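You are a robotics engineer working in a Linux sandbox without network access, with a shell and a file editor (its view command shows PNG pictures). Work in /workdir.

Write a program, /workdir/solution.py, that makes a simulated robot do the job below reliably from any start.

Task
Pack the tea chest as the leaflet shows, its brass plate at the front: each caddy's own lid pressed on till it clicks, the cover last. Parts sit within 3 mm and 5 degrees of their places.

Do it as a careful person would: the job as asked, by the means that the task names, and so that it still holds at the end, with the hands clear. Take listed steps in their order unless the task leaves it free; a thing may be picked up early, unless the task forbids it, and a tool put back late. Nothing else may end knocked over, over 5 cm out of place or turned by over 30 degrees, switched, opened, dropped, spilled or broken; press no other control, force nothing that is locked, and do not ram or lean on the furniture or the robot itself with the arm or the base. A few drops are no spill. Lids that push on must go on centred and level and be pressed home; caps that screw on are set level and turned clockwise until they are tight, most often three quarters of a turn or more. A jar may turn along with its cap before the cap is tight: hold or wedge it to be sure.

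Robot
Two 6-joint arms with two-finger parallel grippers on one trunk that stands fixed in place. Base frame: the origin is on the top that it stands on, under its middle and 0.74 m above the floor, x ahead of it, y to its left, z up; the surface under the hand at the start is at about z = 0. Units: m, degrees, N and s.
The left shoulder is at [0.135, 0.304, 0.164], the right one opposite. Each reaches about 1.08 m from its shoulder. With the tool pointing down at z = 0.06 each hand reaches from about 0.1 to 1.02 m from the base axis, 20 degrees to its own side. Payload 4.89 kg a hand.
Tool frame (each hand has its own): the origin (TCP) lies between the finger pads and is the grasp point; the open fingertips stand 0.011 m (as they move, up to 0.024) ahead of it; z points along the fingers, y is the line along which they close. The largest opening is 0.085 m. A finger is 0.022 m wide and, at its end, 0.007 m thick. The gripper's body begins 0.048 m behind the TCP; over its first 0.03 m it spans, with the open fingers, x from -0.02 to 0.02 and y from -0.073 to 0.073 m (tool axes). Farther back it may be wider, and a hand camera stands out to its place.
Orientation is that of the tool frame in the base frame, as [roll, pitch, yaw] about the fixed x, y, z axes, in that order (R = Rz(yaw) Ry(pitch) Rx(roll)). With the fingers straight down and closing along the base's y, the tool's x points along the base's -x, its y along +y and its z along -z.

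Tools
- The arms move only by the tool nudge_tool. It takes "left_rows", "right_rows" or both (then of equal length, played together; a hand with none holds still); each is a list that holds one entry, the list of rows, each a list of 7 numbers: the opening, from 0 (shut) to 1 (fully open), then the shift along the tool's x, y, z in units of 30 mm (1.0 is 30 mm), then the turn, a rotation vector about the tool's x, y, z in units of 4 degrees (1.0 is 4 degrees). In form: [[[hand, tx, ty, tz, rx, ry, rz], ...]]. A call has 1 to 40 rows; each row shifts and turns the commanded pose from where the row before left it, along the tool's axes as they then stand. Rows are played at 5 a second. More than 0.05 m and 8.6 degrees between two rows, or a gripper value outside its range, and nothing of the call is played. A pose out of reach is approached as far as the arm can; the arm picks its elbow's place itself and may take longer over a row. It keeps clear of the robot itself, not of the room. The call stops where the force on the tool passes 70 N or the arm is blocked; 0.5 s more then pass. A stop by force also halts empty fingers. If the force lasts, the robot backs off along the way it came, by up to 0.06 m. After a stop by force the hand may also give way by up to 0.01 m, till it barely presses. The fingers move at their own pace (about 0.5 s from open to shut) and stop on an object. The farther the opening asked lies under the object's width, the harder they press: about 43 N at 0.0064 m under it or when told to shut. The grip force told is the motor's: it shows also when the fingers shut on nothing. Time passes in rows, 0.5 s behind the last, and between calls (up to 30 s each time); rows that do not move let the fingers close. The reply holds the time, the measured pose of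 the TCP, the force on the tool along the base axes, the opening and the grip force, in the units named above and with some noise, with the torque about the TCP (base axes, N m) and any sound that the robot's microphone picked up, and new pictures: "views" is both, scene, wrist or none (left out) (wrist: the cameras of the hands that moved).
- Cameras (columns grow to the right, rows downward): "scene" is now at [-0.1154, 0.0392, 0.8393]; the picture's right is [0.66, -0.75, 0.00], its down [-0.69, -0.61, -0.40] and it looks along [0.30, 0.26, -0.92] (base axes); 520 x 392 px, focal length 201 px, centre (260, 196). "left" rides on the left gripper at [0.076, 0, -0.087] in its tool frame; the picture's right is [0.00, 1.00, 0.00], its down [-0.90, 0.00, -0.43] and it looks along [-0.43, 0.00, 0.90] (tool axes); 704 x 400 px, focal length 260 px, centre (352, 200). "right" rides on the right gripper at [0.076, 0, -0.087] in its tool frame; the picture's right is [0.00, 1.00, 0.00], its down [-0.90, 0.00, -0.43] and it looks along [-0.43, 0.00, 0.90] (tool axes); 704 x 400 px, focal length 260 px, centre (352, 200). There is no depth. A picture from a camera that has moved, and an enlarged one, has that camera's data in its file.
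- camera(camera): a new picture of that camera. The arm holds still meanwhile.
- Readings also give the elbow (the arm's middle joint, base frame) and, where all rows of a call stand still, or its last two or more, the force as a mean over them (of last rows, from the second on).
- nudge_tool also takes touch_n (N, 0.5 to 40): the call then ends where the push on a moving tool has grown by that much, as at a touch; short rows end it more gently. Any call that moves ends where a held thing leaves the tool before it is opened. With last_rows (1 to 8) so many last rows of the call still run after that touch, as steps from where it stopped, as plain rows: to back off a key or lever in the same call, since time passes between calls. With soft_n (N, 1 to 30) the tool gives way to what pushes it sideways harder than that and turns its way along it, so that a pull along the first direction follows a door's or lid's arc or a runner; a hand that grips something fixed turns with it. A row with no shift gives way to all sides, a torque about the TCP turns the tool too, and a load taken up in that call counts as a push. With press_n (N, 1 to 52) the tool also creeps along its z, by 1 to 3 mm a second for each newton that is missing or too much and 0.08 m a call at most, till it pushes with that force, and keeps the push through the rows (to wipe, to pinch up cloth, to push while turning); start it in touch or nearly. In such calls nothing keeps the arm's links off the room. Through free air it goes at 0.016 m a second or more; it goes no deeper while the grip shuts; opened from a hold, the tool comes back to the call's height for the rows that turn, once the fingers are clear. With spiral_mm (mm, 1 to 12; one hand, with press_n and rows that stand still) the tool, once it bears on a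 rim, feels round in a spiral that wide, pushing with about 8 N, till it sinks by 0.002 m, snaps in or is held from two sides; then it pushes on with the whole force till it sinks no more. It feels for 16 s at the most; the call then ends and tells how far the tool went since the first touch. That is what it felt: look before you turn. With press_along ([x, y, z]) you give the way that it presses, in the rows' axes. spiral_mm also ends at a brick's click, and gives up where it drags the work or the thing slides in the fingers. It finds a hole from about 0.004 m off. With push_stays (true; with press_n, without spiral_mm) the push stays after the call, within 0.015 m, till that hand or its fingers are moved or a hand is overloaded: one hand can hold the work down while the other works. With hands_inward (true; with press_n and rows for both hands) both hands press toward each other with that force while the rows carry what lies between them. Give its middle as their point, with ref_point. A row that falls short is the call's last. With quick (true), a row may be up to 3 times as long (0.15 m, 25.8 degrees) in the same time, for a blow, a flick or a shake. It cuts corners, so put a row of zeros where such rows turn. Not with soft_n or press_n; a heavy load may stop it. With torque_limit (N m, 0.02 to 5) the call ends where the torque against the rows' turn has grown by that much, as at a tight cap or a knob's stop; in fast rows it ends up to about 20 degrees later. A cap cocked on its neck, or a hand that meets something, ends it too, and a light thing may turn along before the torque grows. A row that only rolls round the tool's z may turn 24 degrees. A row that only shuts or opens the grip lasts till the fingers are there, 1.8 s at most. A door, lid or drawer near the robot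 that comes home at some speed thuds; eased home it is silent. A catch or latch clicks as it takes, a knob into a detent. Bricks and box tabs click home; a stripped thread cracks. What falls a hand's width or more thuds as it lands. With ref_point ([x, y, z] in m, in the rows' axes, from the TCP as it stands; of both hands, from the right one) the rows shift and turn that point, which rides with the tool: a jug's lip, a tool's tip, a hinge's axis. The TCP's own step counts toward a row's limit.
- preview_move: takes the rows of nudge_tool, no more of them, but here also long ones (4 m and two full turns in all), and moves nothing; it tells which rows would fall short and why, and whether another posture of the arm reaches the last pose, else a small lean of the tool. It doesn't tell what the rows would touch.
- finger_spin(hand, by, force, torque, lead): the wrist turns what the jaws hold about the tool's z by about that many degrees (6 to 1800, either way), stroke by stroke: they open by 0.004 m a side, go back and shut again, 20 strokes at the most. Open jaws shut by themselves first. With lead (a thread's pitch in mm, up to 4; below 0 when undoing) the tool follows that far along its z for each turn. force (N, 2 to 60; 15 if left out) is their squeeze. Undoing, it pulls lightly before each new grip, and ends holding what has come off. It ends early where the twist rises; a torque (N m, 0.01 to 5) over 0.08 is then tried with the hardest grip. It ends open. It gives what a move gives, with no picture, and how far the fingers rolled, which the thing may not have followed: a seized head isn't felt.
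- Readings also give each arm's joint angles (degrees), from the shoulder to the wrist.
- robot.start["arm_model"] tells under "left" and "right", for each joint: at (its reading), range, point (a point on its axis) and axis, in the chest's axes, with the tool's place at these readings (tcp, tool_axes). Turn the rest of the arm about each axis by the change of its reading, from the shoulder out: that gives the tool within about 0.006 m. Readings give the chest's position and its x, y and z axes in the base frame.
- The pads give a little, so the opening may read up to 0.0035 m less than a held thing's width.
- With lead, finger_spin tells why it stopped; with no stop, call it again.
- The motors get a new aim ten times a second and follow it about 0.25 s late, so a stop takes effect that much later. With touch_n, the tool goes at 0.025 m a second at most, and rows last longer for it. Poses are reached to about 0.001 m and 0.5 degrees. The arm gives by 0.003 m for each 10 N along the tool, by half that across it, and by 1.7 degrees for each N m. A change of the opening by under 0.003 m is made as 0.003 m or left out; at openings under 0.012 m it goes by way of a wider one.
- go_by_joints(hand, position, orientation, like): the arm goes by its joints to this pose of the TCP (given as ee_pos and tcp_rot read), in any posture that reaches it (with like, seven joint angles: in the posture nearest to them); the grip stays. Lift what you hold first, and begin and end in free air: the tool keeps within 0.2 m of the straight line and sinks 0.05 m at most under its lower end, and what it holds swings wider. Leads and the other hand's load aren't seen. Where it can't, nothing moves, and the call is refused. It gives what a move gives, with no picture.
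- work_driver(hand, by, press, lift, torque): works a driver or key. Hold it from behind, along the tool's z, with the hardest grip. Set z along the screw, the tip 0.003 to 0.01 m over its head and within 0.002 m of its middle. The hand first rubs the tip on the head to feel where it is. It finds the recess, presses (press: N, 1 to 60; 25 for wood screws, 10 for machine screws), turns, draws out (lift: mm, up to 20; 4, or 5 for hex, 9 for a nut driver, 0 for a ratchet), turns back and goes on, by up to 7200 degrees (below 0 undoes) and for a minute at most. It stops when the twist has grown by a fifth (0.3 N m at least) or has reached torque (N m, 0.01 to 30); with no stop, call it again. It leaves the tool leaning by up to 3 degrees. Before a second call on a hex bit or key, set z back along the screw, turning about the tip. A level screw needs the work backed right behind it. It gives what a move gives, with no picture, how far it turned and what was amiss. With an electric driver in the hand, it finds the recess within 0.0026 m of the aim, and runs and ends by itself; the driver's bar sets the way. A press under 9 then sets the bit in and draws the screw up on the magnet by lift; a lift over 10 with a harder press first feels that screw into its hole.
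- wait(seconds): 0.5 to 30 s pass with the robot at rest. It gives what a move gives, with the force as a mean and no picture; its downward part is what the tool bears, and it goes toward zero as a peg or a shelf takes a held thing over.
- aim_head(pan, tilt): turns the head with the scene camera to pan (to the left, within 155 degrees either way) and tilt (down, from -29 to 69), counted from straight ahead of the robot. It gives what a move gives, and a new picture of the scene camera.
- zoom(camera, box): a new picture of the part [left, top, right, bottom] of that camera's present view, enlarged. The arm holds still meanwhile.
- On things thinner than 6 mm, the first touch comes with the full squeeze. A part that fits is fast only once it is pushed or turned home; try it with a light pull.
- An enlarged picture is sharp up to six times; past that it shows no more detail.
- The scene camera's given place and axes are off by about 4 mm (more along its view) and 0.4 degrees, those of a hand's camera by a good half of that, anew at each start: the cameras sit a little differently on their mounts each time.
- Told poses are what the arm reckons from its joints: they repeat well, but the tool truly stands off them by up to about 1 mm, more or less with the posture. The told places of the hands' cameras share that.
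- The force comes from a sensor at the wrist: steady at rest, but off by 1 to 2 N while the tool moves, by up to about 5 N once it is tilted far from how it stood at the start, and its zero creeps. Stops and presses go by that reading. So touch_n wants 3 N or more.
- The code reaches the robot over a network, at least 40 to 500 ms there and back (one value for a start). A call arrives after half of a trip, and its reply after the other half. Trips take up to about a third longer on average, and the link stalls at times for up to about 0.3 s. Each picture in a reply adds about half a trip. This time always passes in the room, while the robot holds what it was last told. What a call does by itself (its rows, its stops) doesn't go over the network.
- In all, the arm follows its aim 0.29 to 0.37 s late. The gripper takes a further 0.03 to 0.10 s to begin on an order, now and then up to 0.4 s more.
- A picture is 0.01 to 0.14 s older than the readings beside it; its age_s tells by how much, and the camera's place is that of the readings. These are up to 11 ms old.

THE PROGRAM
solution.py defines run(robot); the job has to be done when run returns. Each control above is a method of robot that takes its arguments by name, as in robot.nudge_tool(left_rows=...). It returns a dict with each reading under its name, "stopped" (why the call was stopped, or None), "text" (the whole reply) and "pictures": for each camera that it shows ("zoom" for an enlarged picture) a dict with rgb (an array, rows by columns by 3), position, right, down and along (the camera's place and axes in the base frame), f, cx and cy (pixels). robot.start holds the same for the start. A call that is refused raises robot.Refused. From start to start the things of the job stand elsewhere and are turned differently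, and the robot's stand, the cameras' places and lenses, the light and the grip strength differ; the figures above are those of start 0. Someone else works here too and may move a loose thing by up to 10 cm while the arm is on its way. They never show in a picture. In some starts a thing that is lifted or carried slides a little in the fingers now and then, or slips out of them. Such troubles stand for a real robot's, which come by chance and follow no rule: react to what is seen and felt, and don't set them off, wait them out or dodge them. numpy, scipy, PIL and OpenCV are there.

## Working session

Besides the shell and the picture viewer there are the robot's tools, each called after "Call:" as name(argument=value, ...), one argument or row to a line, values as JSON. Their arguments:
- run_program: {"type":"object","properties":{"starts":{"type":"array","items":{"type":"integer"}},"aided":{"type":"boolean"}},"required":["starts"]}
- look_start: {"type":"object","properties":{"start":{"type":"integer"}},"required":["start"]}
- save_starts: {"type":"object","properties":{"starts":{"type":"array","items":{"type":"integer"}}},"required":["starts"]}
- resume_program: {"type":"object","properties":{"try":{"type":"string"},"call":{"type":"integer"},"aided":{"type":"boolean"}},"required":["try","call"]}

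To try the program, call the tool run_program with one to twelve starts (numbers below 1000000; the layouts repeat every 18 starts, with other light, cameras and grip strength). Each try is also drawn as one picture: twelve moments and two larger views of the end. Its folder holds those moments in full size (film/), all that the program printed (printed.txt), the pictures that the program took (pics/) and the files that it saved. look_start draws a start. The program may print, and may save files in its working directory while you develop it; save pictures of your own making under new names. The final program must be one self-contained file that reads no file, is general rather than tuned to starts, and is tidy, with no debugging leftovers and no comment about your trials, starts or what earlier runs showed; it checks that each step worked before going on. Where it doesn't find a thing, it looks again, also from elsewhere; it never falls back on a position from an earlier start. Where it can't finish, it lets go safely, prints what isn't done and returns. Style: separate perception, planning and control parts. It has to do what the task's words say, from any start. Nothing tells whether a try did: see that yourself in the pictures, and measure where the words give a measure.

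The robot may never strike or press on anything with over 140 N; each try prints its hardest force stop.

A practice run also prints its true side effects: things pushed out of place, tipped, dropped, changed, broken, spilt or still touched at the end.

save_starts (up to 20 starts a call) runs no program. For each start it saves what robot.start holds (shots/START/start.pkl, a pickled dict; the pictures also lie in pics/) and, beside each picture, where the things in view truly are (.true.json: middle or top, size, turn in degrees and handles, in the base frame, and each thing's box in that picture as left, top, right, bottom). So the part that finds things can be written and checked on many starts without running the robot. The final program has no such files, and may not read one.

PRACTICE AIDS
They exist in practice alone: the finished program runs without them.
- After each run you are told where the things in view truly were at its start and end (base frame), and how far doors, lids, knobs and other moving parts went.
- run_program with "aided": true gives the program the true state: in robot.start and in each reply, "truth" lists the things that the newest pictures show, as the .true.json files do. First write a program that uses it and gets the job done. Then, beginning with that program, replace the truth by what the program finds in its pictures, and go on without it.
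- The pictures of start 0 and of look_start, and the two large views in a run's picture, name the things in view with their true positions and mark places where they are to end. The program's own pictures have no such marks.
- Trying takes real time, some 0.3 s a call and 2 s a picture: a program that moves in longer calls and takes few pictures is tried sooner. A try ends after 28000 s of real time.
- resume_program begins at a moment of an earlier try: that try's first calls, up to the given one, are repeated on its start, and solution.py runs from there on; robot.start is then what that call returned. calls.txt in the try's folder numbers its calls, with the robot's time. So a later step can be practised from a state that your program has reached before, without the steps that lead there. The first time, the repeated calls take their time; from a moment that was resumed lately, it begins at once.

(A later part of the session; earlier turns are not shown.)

```bash
cd /workdir; ls; ls dev src; wc -l src/*.py; ls runs | tail -15
```

```text
__pycache__
dev
mos.py
pics
runs
shots
solution.py
src
start0
dev:
backup
base0.py
build.sh
caddies.pkl
cal.pkl
col.pkl
collect.py
core.py
core0.py
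data.py
drops.py
e1.py
e10.py
e11.py
e12.py
e13.py
e14.py
e15.py
e16.py
e17.py
e18.py
e19.py
e2.py
e3.py
e4.py
e5.py
e6.py
e7.py
e8.py
e9.py
fall.py
found.pkl
hook.py
hook_collect.py
hook_cover.py
hook_cover2.py
hook_drop.py
hook_feas.py
hook_insert.py
ik.py
keep
lg.sh
meas_chest.py
mk.sh
mkdrop.sh
p5.pkl
probes.py
run_collect.py
run_hand.py
run_lid.py
run_phys.py
runloc.sh
runs.py
show.py
sub.py
t.py
t7.py
t_all.py
t_any.py
t_bare.py
t_box.py
t_cal.py
t_cal2.py
t_cal3.py
t_census.py
t_col.py
t_cov2.py
t_cover.py
t_dims.py
t_drift.py
t_feat.py
t_find.py
t_held2.py
t_lab0.py
t_loc.py
t_loc2.py
t_loc3.py
t_neg.py
t_paint.py
t_plan.py
t_plan2.py
t_plate2.py
t_push.py
t_rank.py
t_refit.py
t_replay.py
t_slide.py
t_swing.py
t_tea.py
t_tint.py
t_wood.py
t_x.py
t_yaw.py
tr.py

src:
00_header.py
10_geometry.py
20_shapes.py
30_kit.py
40_perception.py
45_finding.py
46_fallen.py
50_planning.py
60_control.py
70_job.py
    20 src/00_header.py
    72 src/10_geometry.py
   105 src/20_shapes.py
   137 src/30_kit.py
   223 src/40_perception.py
   289 src/45_finding.py
   245 src/46_fallen.py
   528 src/50_planning.py
   293 src/60_control.py
   697 src/70_job.py
  2609 total
053_start125
053_start126
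053_start127
054_start126
055_start126
056_start128
056_start129
056_start130
056_start131
056_start132
056_start133
056_start134
056_start135
056_start144
056_start145
```

```bash
cd /workdir; cat runs/056_start134/printed.txt | cut -c1-200 | head -60; ls runs/056_start134
```

```text
DROP first short divider
first short divider: induced drop
first short divider: no arm can carry it
first short divider: no arm can carry it
first short divider: no arm can carry it
first short divider: no arm can carry it
first short divider: no arm can carry it
first short divider: no arm can carry it
first short divider: no arm can carry it
first short divider: no arm can carry it
first short divider: no arm can carry it
Not done: first short divider, second short divider, green caddy, red caddy, yellow caddy, blue caddy, white caddy, black caddy, green lid, red lid, yellow lid, blue lid, white lid, black lid, cover
1 done real 1395 cpu 345 sim 1564 calls 787 pics 160
calls.txt
film
film.png
log.pkl
log.txt
pics
printed.txt
solution.py
```

```bash
cd /workdir; cat src/70_job.py
```

```text
# ---------------------------------------------------------------- the job

SURVEY_HEIGHT = 0.36
ABOVE_FINGERS = (138, 0, 566, 243)      # the part of a hand's picture that the fingers leave free
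ATTEMPTS = 10       # at each step of the job
MOVES = 7           # of things in one attempt


@dataclass
class Move:
    """An arm's carry of a thing to a seat, which is given in the axes of a named base or of the table."""
    name: str
    arm: Arm
    carry: Carry
    base: str | None
    seat: np.ndarray
    onward: "Move" = None           # the other arm's move, if that one takes the thing over in the air
    in_hand: np.ndarray = None      # the thing's pose in the tool's axes, once it is held
    tries: int = 0


class Job:
    """What is known of the table, and the steps that pack the chest."""

    def __init__(self, robot):
        self.arms = [Arm(robot, "left"), Arm(robot, "right")]
        self.refused = robot.Refused
        self.things = {}
        self.astray = {}        # for each thing that is not where it was, the stations left to look from
        self.failed_picks = []  # where the fingertips were
        self.misses = 0         # grasps that have failed in a row
        self.move = None        # the one whose thing is in a hand
        self.labels_read = set()
        self.leaves = {}        # each caddy's pattern of tea leaves, as seen along with its label
        self.packed = set()     # let go of in the chest
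        self.home = set()       # and felt or heard to be right down
        self.unchecked = LIDS   # to be looked at again before the cover hides them

    # ------------------------------------------------------------ the arms

    def other(self, arm):
        return self.arms[arm is self.arms[0]]

    def arms_for(self, *points):
        """The arms that may work at these points, the better suited first.

        Once the cover is on the arms don't change over: a shoulder could sweep against its knob.
        """
        def trouble(arm):
            distances = [arm.reach.distance(point) for point in points]
            shooing = self.other(arm).reach.station_clear_of(points) > max(self.other(arm).station, 1)
            return (sum(max(0.27 - d, d - 0.84, 0) for d in distances)
                    + 0.02 * (arm is not self.arm) + 0.04 * shooing + 0.3 * arm.holds())

        arms = [self.arm] if "cover" in self.packed else sorted(self.arms, key=trouble)
        return [arm for arm in arms if all(0.11 < arm.reach.distance(point) < 0.97 for point in points)]

    def take(self, arm, *points):
        """Make an arm the working one, with the other one out of its way."""
        self.other(arm).park(self.other(arm).reach.station_clear_of(points))
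        arm.come_back()
        self.arm = arm

    def visit(self, arm, tools, most=12):
        """Fly to each of these poses that the arm can reach, giving up after so many that it cannot."""
        for tool in tools:
            if room(hand_at(tool, arm.WIDEST), self.obstacles(arm)) < 0.008 or any(
                    room(thing, arm.reach.body(tool)) < 0.003 for thing in self.others()):
                continue
            if not arm.holds():
                arm.opening = arm.WIDEST
            if arm.try_to_fly(tool):
                yield tool
            elif (most := most - 1) == 0:
                return

    def views_from_all_sides(self, arm, thing, yaw=0.0, detail=None, framing=CLOSE):
        """Pictures of a thing from ever new sides, none of them edge-on to the detail that matters."""
        taken = []
        fresh = (tool for tool in viewpoints(arm.reach, thing.middle, yaw, framing)
                 if all(abs(wrap(yaw_of(tool) - before)) > 55 for before in taken)
                 and not edge_on(apply(tool, HAND_CAMERA[:3, 3]), detail or thing))
        for tool in self.visit(arm, fresh):
            taken.append(yaw_of(tool))
            yield arm.look_at(thing, detail or thing) if framing is CLOSE else arm.picture(ABOVE_FINGERS)

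    def calibrate(self, arm):
        """Learn once how this arm's camera sits on its mount, from pictures of the chest."""
        chest = self.things["chest"]
        if arm.mount_error is not None or arm.reach.distance(chest.place) > 0.97:
            return
        self.take(arm, chest.place)
        views = list(islice(self.views_from_all_sides(arm, chest), 3))
        found = mount_error_from(views, chest, self.others("chest"))
        if found is None:
            self.lose("chest")
        arm.mount_error = found[0]
        self.note("chest", found[1])

    # ------------------------------------------------------------ knowing where things are

    def others(self, *names):
        return [thing for name, thing in self.things.items() if name not in names]

    def pose_of(self, name):
        return self.things[name].pose if name else np.eye(4)

    def obstacles(self, arm, but=None, points=()):
        """The things on the table, and the other arm's shoulder once it has made room at these points."""
        idle = self.other(arm)
        station = max(idle.station, idle.reach.station_clear_of(points))
        return self.others(but) + idle.reach.body(idle.reach.parked(station))

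    def note(self, name, thing):
        """Keep a thing's new pose. What is packed moves with the chest, and a caddy with the lid that is on it."""
        if thing.kind is LID and name in self.home:
            caddy = self.things[caddy_for(name)]
            self.things[caddy_for(name)] = caddy.at(shifted(caddy.pose, *(thing.place - caddy.place)[:2]))
        if name == "chest":
            change = thing.pose @ inv(self.things[name].pose)
            for packed in self.packed:
                self.things[packed] = self.things[packed].at(change @ self.things[packed].pose)
            for arm in self.arms:
                arm.reach.backdrop = thing.place[0] + LEAFLETS_BEHIND_CHEST
        self.things[name] = thing
        for arm in self.arms:
            arm.travel_height = max(TRAVEL_HEIGHT, *(other.points[:, 2].max() + 0.045 for other in self.others()))

    def survey(self, spot, yaw):
        """A wide picture from high above a spot, in a list that is empty if no arm gets there."""
        tool = hand_pose((*spot, SURVEY_HEIGHT), yaw)
        for arm in self.arms_for(tool[:3, 3]):
            self.take(arm, tool[:3, 3])
            for _ in self.visit(arm, [tool]):
                return [arm.picture(ABOVE_FINGERS)]
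        return []

    def search(self, names, near=None):
        """Look over the table until all these things are found, first round a point if one is given."""
        stations = [] if near is None else [(near[:2], yaw) for yaw in (0, 70, -70)]
        census, found = Census(names, self.others(*names)), {}
        stations += [(spot, yaw) for yaw in (0, 70) for spot in SURVEY_SPOTS]
        for visited, (spot, yaw) in enumerate(stations):
            if len(found) == len(names) and (near is not None or visited >= MAIN_SPOTS):
                break
            for view in self.survey(spot, yaw):
                census.add(view)
            found = census.identify()
        for name, thing in found.items():
            before = self.things.setdefault(name, thing)
            turned = wrap(yaw_of(thing.pose) - yaw_of(before.pose), 180)
            self.note(name, thing.at(upright(*thing.place[:2], 0, yaw_of(before.pose) + turned)))
            self.labels_read.discard(name)
        if len(found) < len(names):
            raise Setback("not found: " + ", ".join(name for name in names if name not in found))

    def mislay(self, name):
        """Note that a thing has to be looked for."""
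        self.astray.setdefault(name, search_stations(self.things[name], self.things["chest"]))
        self.labels_read.discard(name)

    def lose(self, name):
        """Begin the step anew, for a thing is not where it was."""
        self.mislay(name)
        raise Setback(f"the {name} was not where it had been")

    def find_astray(self):
        """Find what has fallen or was moved, and also the neighbours that have gone with it."""
        for name in sorted(self.astray.keys() - self.packed, key=lambda name: (name != "chest", name)):
            if self.things[name].kind in (CHEST, FULL_RACK):
                self.search([name], self.things[name].place)
            else:
                missing = []
                if not any(self.locate(name, *station, missing) for station in self.astray[name]):
                    raise Setback(f"the {name} is nowhere to be seen")
                for neighbour in list(missing):
                    self.locate(neighbour, self.things[neighbour], 0, [])
            del self.astray[name]

    def locate(self, name, guess, yaw, missing):
        """Look for a thing in any attitude round a guess, from afar and then from near; tell if it was found.

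        The names of other things that the last pictures show to be out of place are left in missing.
        """
        for framing, aside, radius, convincing in ((WIDE, 0, 0.2, 1), (CLOSE, 0, 0.05, 0.72), (CLOSE, 45, 0.05, 0.65)):
            views = list(islice(self.views_of(guess, yaw + aside, framing=framing), 3))
            missing[:] = [other for other in self.loose_in(views) if other != name and not self.refit(views, other, 3)]
            guess = len(views) > 1 and find_anyhow(views, guess, paint_of(name), radius, self.others(name, *missing))
            if not guess:
                break
            if guess.support > convincing:
                self.note(name, guess)
                self.labels_read.discard(name)
                missing[:] = [other for other in missing if not self.refit(views, other, 3)]
                return True
        return False

    def loose_in(self, views):
        """The names of the loose, standing things that two of these pictures show."""
        return [name for name, thing in self.things.items() if name not in ("chest", "rack", *self.packed) and thing.stands
                and sum(view.shows(thing.points).mean() > 0.8 for view in views) > 1]

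    def refit(self, views, name, leeway, along=None, rise=0.0):
        """Bring a thing's pose up to date from pictures, and tell whether it was there.

        It may have moved so many mm across, along and upward.
        """
        thing = self.things[name]
        loose = looseness(leeway, leeway if along is None else along, rise, yaw=0 if thing.kind in ROUND else leeway / 2)
        fitted = fit(views, thing, loose, self.others(name), thing.pose if thing.stands else pose(thing.middle))
        there = fitted is not None and fitted.support > LEAST_SUPPORT[thing.kind]
        if there:
            self.note(name, fitted)
        return there

    def views_of(self, thing, yaw=0.0, detail=None, framing=CLOSE, also=()):
        """Pictures of a thing from one side after another, by whichever arm can take them.

        None is edge-on to the detail that matters. An arm that can also work at further points goes first.
        """
        for arm in dict.fromkeys([*self.arms_for(thing.middle, *also), *self.arms_for(thing.middle)]):
            self.calibrate(arm)
            self.take(arm, thing.middle)
            yield from self.views_from_all_sides(arm, thing, yaw, detail, framing)

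    def find_front(self):
        """Turn the chest's own axes so that its brass plate is at their front."""
        for half_turn in (0, 180):
            self.note("chest", self.things["chest"].at(self.pose_of("chest") @ upright(0, 0, 0, half_turn)))
            plate = Thing(PLATE, self.pose_of("chest"))
            views = (view for aside in (-0.09, 0, 0.09)
                     for view in self.views_of(plate.at(plate.pose @ upright(0, aside)), yaw_of(plate.pose), plate))
            if any(shows_plate(view, self.things["chest"]) for view in islice(views, 2)):
                return
        self.mislay("chest")
        raise Setback("the brass plate was not seen")

    def sort_out_rack(self):
        """Tell the dividers in the rack apart."""
        for view in islice(self.views_of(self.things["rack"], yaw_of(self.pose_of("rack"))), 3):
            found = dividers_in_rack(view, self.others("rack"))
            if found:
                self.things.update(zip(("rack", *(part.name for part in LEAFLET[:3])), found))
                return
        self.lose("rack")

    def examine(self, name):
        """Look closely at a standing thing: its place, its colour and a caddy's label."""
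        thing, seen_from = self.things[name], []
        facing = yaw_of(thing.pose) if thing.kind in DIVIDERS else 0
        for earlier, view in enumerate(islice(self.views_of(thing, facing, also=[self.things["chest"].place]), 4)):
            if self.refit([view], name, 4):
                if thing.kind in ROUND and not seen_from:
                    self.check_colour(view, name)
                seen_from.append(unit(view.eye - self.things[name].place))
                if thing.kind is not CADDY or name in self.labels_read or self.read_label(view, name):
                    return
            elif earlier and not seen_from:
                break
        if not seen_from:
            self.lose(name)
        blank_side = np.degrees(np.arctan2(*np.sum(seen_from, axis=0)[1::-1]))
        self.things[name] = self.things[name].at(upright(*self.things[name].place, blank_side))

    def check_colour(self, view, name):
        thing = self.things[name]
        thing.misfits = (thing.misfits + colour_misfits(view, thing)) / 2
        loose = {key: other for key, other in self.things.items() if other.kind is thing.kind and key not in self.packed}
        self.things.update(renamed_by_paint(loose))
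        self.labels_read -= {key for key in loose if self.things[key] is not loose[key]}
        if self.things[name] is not thing:
            raise Setback("that one has another colour")

    def read_label(self, view, name):
        caddy = self.things[name]
        yaw = label_yaw(view, caddy, self.others(name))
        if yaw is not None:
            self.things[name] = caddy.at(upright(*caddy.place, yaw))
            self.labels_read.add(name)
            self.leaves[name] = leaves_of(view, self.things[name])
        return yaw is not None

    # ------------------------------------------------------------ moving things

    def chooser(self, arm, name, points):
        return Chooser(arm.reach, self.obstacles(arm, name, points), self.failed_picks)

    def plan(self, name, base, seats, grips):
        """A move that takes a thing to one of these seats, or None."""
        thing, base_pose = self.things[name], self.pose_of(base)
        goals = [base_pose @ seat for seat in seats]
        points = [thing.middle, *(goal[:3, 3] for goal in goals[:1])]
        for arm in self.arms_for(*points):
            chooser = self.chooser(arm, name, points)
            for carry in islice(chooser.carries(thing, goals, grips), 30):
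                self.calibrate(arm)
< truncated lines 300-377 >
... 0.55))
                   for point in (self.things[name].place, self.things["chest"].place)]
        moves = (self.plan_stop(name, None, [patch @ seat for seat in seats])
                 for patch in islice(self.bare_patches(name, seats, nearest, keep_off), 4))
        return next(filter(None, moves), None)

    def options(self, part):
        """Moves for a part, the better first: to its seat, to where it stands free, or of what is in its way."""
        name, thing = part.name, self.things[part.name]
        yield self.plan_to_seat(part)
        yield self.plan_twin_to_seat(part)
        if thing.kind in DIVIDERS:
            yield self.plan_stop(name, "rack", seats_in_rack(thing, self.things["rack"], self.others(name, "rack")))
        elif can_be_gripped(thing, self.others(name)):
            yield self.plan_to_table(name)
        space = working_space(thing)
        crowding = {key: room(other, [space]) for key, other in self.things.items()
                    if other.kind in (*ROUND, COVER) and key not in (name, *self.packed)}
        for neighbour in sorted(crowding, key=crowding.get):
            if crowding[neighbour] < 0.01:
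                yield self.plan_to_table(neighbour, keep_off=[space])

    def grasp(self, move):
        """Close the fingers on a thing, after a last look from just above it."""
        name, arm, grip = move.name, move.arm, move.carry.grip
        arm.opening = grip.opening
        self.failed_picks.append(grip.fingertips(self.things[name]))        # until it has worked
        near = backed_off(move.carry.pick, APPROACH)
        arm.fly(at_height(near, max(near[2, 3], 0.105)))
        thing = self.things[name]
        seen_edge_on = thing.kind in DIVIDERS and thing.stands
        if not self.refit([arm.look_at(thing)], name, 2, along=0.3 if seen_edge_on else None):
            self.lose(name)
        move.carry = replace(move.carry, thing=self.things[name])
        near = backed_off(move.carry.pick, APPROACH)
        try:
            arm.go(at_height(near, arm.aim[2, 3]))
            arm.go(near, touch_n=6)
            arm.close_on(move.carry.pick, grip)
        except Setback:
            self.misses += 1
            self.mislay(name)
            arm.let_go(grip.opening)
            raise
        self.misses = 0
        self.failed_picks.pop()
        move.in_hand = centred_between_fingers(inv(arm.tool) @ self.pose_of(name) @ grip.righting, grip)
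        self.move = move

    def fetch(self, part):
        """Take a part in hand for its seat or, if no arm can carry it there, begin a detour."""
        if not self.things[part.name].stands:
            self.mislay(part.name)
        self.find_astray()
        if self.things[part.name].stands:
            while part.kind is COVER and self.unchecked:
                self.check_seated(self.unchecked[0])
                self.unchecked = self.unchecked[1:]
            self.examine(part.name)
        elif self.misses > 2 and self.nudge_free(part.name, (0.045, 0.03)):
            return
        move = next(filter(None, self.options(part)), None)
        if move:
            self.grasp(move)
        elif not self.nudge_free(part.name, (0.015, 0.03, 0.045)):
            self.mislay(part.name)
            raise Setback("no arm can carry it")

    def nudge_free(self, name, distances):
        """Push a divider out of a corner, by the first of these distances that will do; tell whether an arm could."""
        divider = self.things[name]
        for arm in self.arms_for(divider.middle) if divider.kind in DIVIDERS else ():
            for start, end in islice(self.chooser(arm, name, [divider.middle]).nudges(divider, distances), 12):
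                self.take(arm, divider.middle)
                if arm.try_to_fly(at_height(start, 0.12)):
                    self.misses = 0
                    self.mislay(name)
                    nudge(arm, start, end)
                    arm.rise()
                    return True
        return False

    def goal(self):
        return self.pose_of(self.move.base) @ self.move.seat

    def measure_load(self, *also_shown):
        """See how the load sits in the hand, and give the picture."""
        move, arm = self.move, self.move.arm
        thing = self.things[move.name].at(arm.tool @ move.in_hand)
        view = arm.look_at(thing, *also_shown)
        held = fit_held(view, thing, arm.tool)
        if held is None:
            raise Setback(f"the {move.name} was not seen in the hand")
        self.things[move.name], move.in_hand = held, inv(arm.tool) @ held.pose
        return view

    def hand_over(self):
        """Pass the load to the other hand, in free air."""
        move, onward = self.move, self.move.onward
        giver, taker, grip = move.arm, onward.arm, onward.carry.grip
        giver.rise(move.carry.height)
        self.take(giver, MEETING_POINT)
        giver.fly(move.carry.drop, move.carry.height)
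        self.measure_load()
        pick = grip.pick(self.things[move.name])
        taker.come_back()
        taker.opening = grip.opening
        taker.fly(backed_off(pick, 2 * APPROACH))
        try:
            taker.go(backed_off(pick, APPROACH))
            taker.close_on(pick, grip)
        except Setback:
            taker.let_go(grip.opening, 2 * APPROACH)
            raise
        onward.in_hand = centred_between_fingers(inv(taker.tool) @ self.pose_of(move.name), grip)
        self.move = onward
        giver.let_go(move.carry.grip.release_opening, 2 * APPROACH)
        self.take(taker, MEETING_POINT)

    def bring_over(self):
        """Carry the load to where the camera sees both it and its goal, and measure both there."""
        move, goal = self.move, self.goal()
        arm, height = move.arm, move.carry.height
        arm.rise(height)
        self.take(arm, goal[:3, 3])
        above = at_height(goal @ move.carry.grip.tool, height + 0.015)
        ahead = shifted(above, *(-0.035 * unit(above[:2, 0])))
        if not any(arm.try_to_fly(tool, height) for tool in (ahead, above) if np.isfinite(arm.reach.strain(tool))):
            raise Setback("its goal is out of reach")
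        view = self.measure_load(self.things[move.base] if move.base else self.things[move.name].at(goal))
        if move.base and not self.refit([view], move.base, 2, rise=0.7 * (move.base == "chest")) and move.base != "rack":
            self.lose("chest")

    def set_down(self, goal, rims=()):
        """Lower the load to a goal and let go of it. Tell how far above the goal it came to rest."""
        move, arm = self.move, self.move.arm
        arm.go(at_height(goal @ inv(move.in_hand), min(arm.aim[2, 3], move.carry.height)))
        arm.sounds = ""
        height = Feeler(arm, self.things[move.name].kind, move.in_hand, goal).lower(rims)
        self.release(goal)
        return height

    def release(self, resting_pose):
        move, arm = self.move, self.move.arm
        self.note(move.name, self.things[move.name].at(resting_pose))
        self.move = None
        arm.follow(line(arm.aim, at_height(arm.aim, arm.tool[2, 3] - 0.0005)))
        arm.let_go(move.carry.grip.release_opening)

    def deliver(self):
        """Take the load to its goal. After two failures it is put down, to be gripped afresh."""
        move = self.move
        kind = move.carry.thing.kind
        move.tries += 1
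        if move.tries > 2:
            self.put_down()
        elif move.onward:
            self.hand_over()
        else:
            self.bring_over()
            height = self.set_down(self.goal(), {None: (), "rack": (BARS,)}.get(move.base, RIMS[kind]))
            if move.base not in (None, "rack"):
                self.packed.add(move.name)
                if move.arm.heard_click() or (kind is not LID and height < SEATED_WITHIN) or kind is CADDY:
                    self.home.add(move.name)

    def put_down(self):
        """Put the load back where it stood or, if it did not stand anywhere, on bare table."""
        move, arm = self.move, self.move.arm
        origin = move.carry.thing
        self.failed_picks.append(move.carry.grip.fingertips(origin))
        goal, rims = origin.pose, (BARS,) if origin.kind in DIVIDERS else ()
        if not origin.stands:
            seat = stood(origin.kind, FINGERS_DOWN @ move.in_hand[:3, :3])
            patch = next(self.bare_patches(move.name, [seat], [arm.reach]), None)
            goal, rims = at_height(goal, min(goal[2, 3], 0.05)) if patch is None else patch @ seat, ()
        self.take(arm, goal[:3, 3])
        arm.fly(at_height(goal @ inv(move.in_hand), move.carry.height), move.carry.height)
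        self.leave(goal, rims)
        self.mislay(move.name)

    def leave(self, goal, rims=()):
        """Set the load down, and let go of it even if it comes to rest short of its goal."""
        try:
            self.set_down(goal, rims)
        except Setback:
            if not (self.move and self.move.arm.holds()):
                raise
            self.release(self.move.arm.tool @ self.move.in_hand)

    def press_home(self, part):
        """Press a lid until it clicks, or push another part down until its top is where it belongs."""
        thing = self.things[part.name]
        top = apply(thing.pose, (0, 0, part.kind.points[:, 2].max()))
        for arm in self.arms_for(top):
            self.take(arm, top)
            for tool in pressing_poses(arm.reach, top, yaw_of(arm.tool))[:12]:
                lift = 0.02 if part.kind is LID else 0.035
                if arm.can_work_at(tool) and arm.try_to_fly(shifted(tool, dz=lift), tool[2, 3] + lift):
                    height = press_down(arm, tool, (15, 25, 35, 45, 52) if part.kind is LID else (10,))
                    arm.get_clear(backed_off(arm.aim, APPROACH))
                    if arm.heard_click() if part.kind is LID else height < SEATED_WITHIN:
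                        self.home.add(part.name)
                        return
                    self.unpack(part)
                    raise Setback("it did not go home")
        raise Setback("no arm can press it")

    def unpack(self, part):
        self.packed.discard(part.name)
        self.home.discard(part.name)
        self.mislay(part.name)

    def centre(self, part):
        """Set a caddy right in its cell, if an arm can get at it. One with a lid is shifted by that."""
        as_it_is_turned = (inv(self.pose_of("chest")) @ self.pose_of(part.name))[:3, :3]
        seat = pose(part.seat[:3, 3], as_it_is_turned) if part.kind is LID else part.seat
        move = self.plan(part.name, "chest", [seat], GRIPS[part.kind])
        if move:
            self.grasp(move)
            move.arm.rise(move.arm.aim[2, 3] + 0.003)
            self.leave(self.goal())

    def miss_from_seat(self, part):
        """By how many mm a packed part misses its seat, or degrees if that is more for a caddy; None if it is not seen."""
        name = part.name
        for view in islice(self.views_of(self.things["chest"], 30, self.things[name]), 3):
            if part.kind is COVER or self.refit([view], "chest", 2, rise=0.7):
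                seat, askew = self.pose_of("chest") @ part.seat, 0
                self.things[name] = self.things[name].at(at_height(self.pose_of(name), seat[2, 3]))
                if self.refit([view], name, 1.5, along=0 if part.kind in DIVIDERS else None):
                    if part.kind is CADDY:
                        self.things[name] = turned_by_leaves(view, self.things[name], self.leaves[name])
                        askew = abs(wrap(yaw_of(self.pose_of(name)) - yaw_of(seat)))
                    return max(apart(self.pose_of(name), seat) / MM, askew)
        return None

    def check_seated(self, part):
        """Look at a packed part, and set it right or have it packed anew. A lid that has clicked stays on."""
        for tolerance in (1.8, 2.2, 2.6) if part.kind in ROUND else (2.6,):
            miss = self.miss_from_seat(part)
            if part.kind is LID if miss is None else miss < tolerance:
                return
            if miss is None or part.kind not in ROUND:
                self.unpack(part)
                break
            self.centre(part)
        raise Setback("it was not seen in its seat")

    # ------------------------------------------------------------ the whole job

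    def take_stock(self):
        names = ["chest", "rack", *(part.name for part in LEAFLET if part.kind not in DIVIDERS)]
        self.find_astray()
        unknown = [name for name in names if name not in self.things]
        if unknown:
            for arm in self.arms if "chest" in self.things else ():
                self.calibrate(arm)
            self.search(unknown)
        self.find_front()
        self.sort_out_rack()

    def install(self, part):
        """Go on with a part from whatever state it is in, until it is seen in its seat."""
        for _ in range(MOVES):
            if not self.move and part.name not in self.packed:
                self.fetch(part)
            if self.move:
                self.find_astray()
                self.deliver()
        if part.name not in self.packed:
            raise Setback("it did not get to its seat")
        if part.name not in self.home:
            self.press_home(part)
        self.check_seated(part)

    def recover(self):
        """Bring the working hand up into free air, and note it if its load has slipped out."""
        move = self.move
        if move and not move.arm.holds():
            slipped = move.arm.tool @ move.in_hand
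            beneath = [place for place in (move.carry.thing.pose, self.goal())
                       if apart(place, slipped) < 0.01 and place[2, 3] < 0.1]
            self.things[move.name] = self.things[move.name].at([*beneath, upright(*slipped[:2, 3])][0])
            self.mislay(move.name)
            self.move, self.unchecked = None, LIDS
        for arm in self.arms:
            arm.rise(self.move.carry.height if self.move and arm is move.arm else None)

    def persist(self, title, step, *arguments):
        """Try a step until it works, and tell whether it did."""
        for _ in range(ATTEMPTS):
            try:
                self.recover()
                step(*arguments)
                return True
            except (Setback, self.refused) as setback:
                print(f"{title}: {setback}")
        return False

    def withdraw(self):
        if self.move:
            self.put_down()
        self.arm.opening = Arm.WIDEST
        self.arm.rise(0.3)

    def pack(self):
        """Follow the leaflet step by step."""
        steps = list(LEAFLET)
        if self.persist("taking stock", self.take_stock):
            while steps and self.persist(steps[0].name, self.install, steps[0]):
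                del steps[0]
        self.persist("withdrawing", self.withdraw)
        if steps:
            print("Not done:", ", ".join(part.name for part in steps))
        else:
            print("The tea chest is packed.")


def run(robot):
    Job(robot).pack()
```

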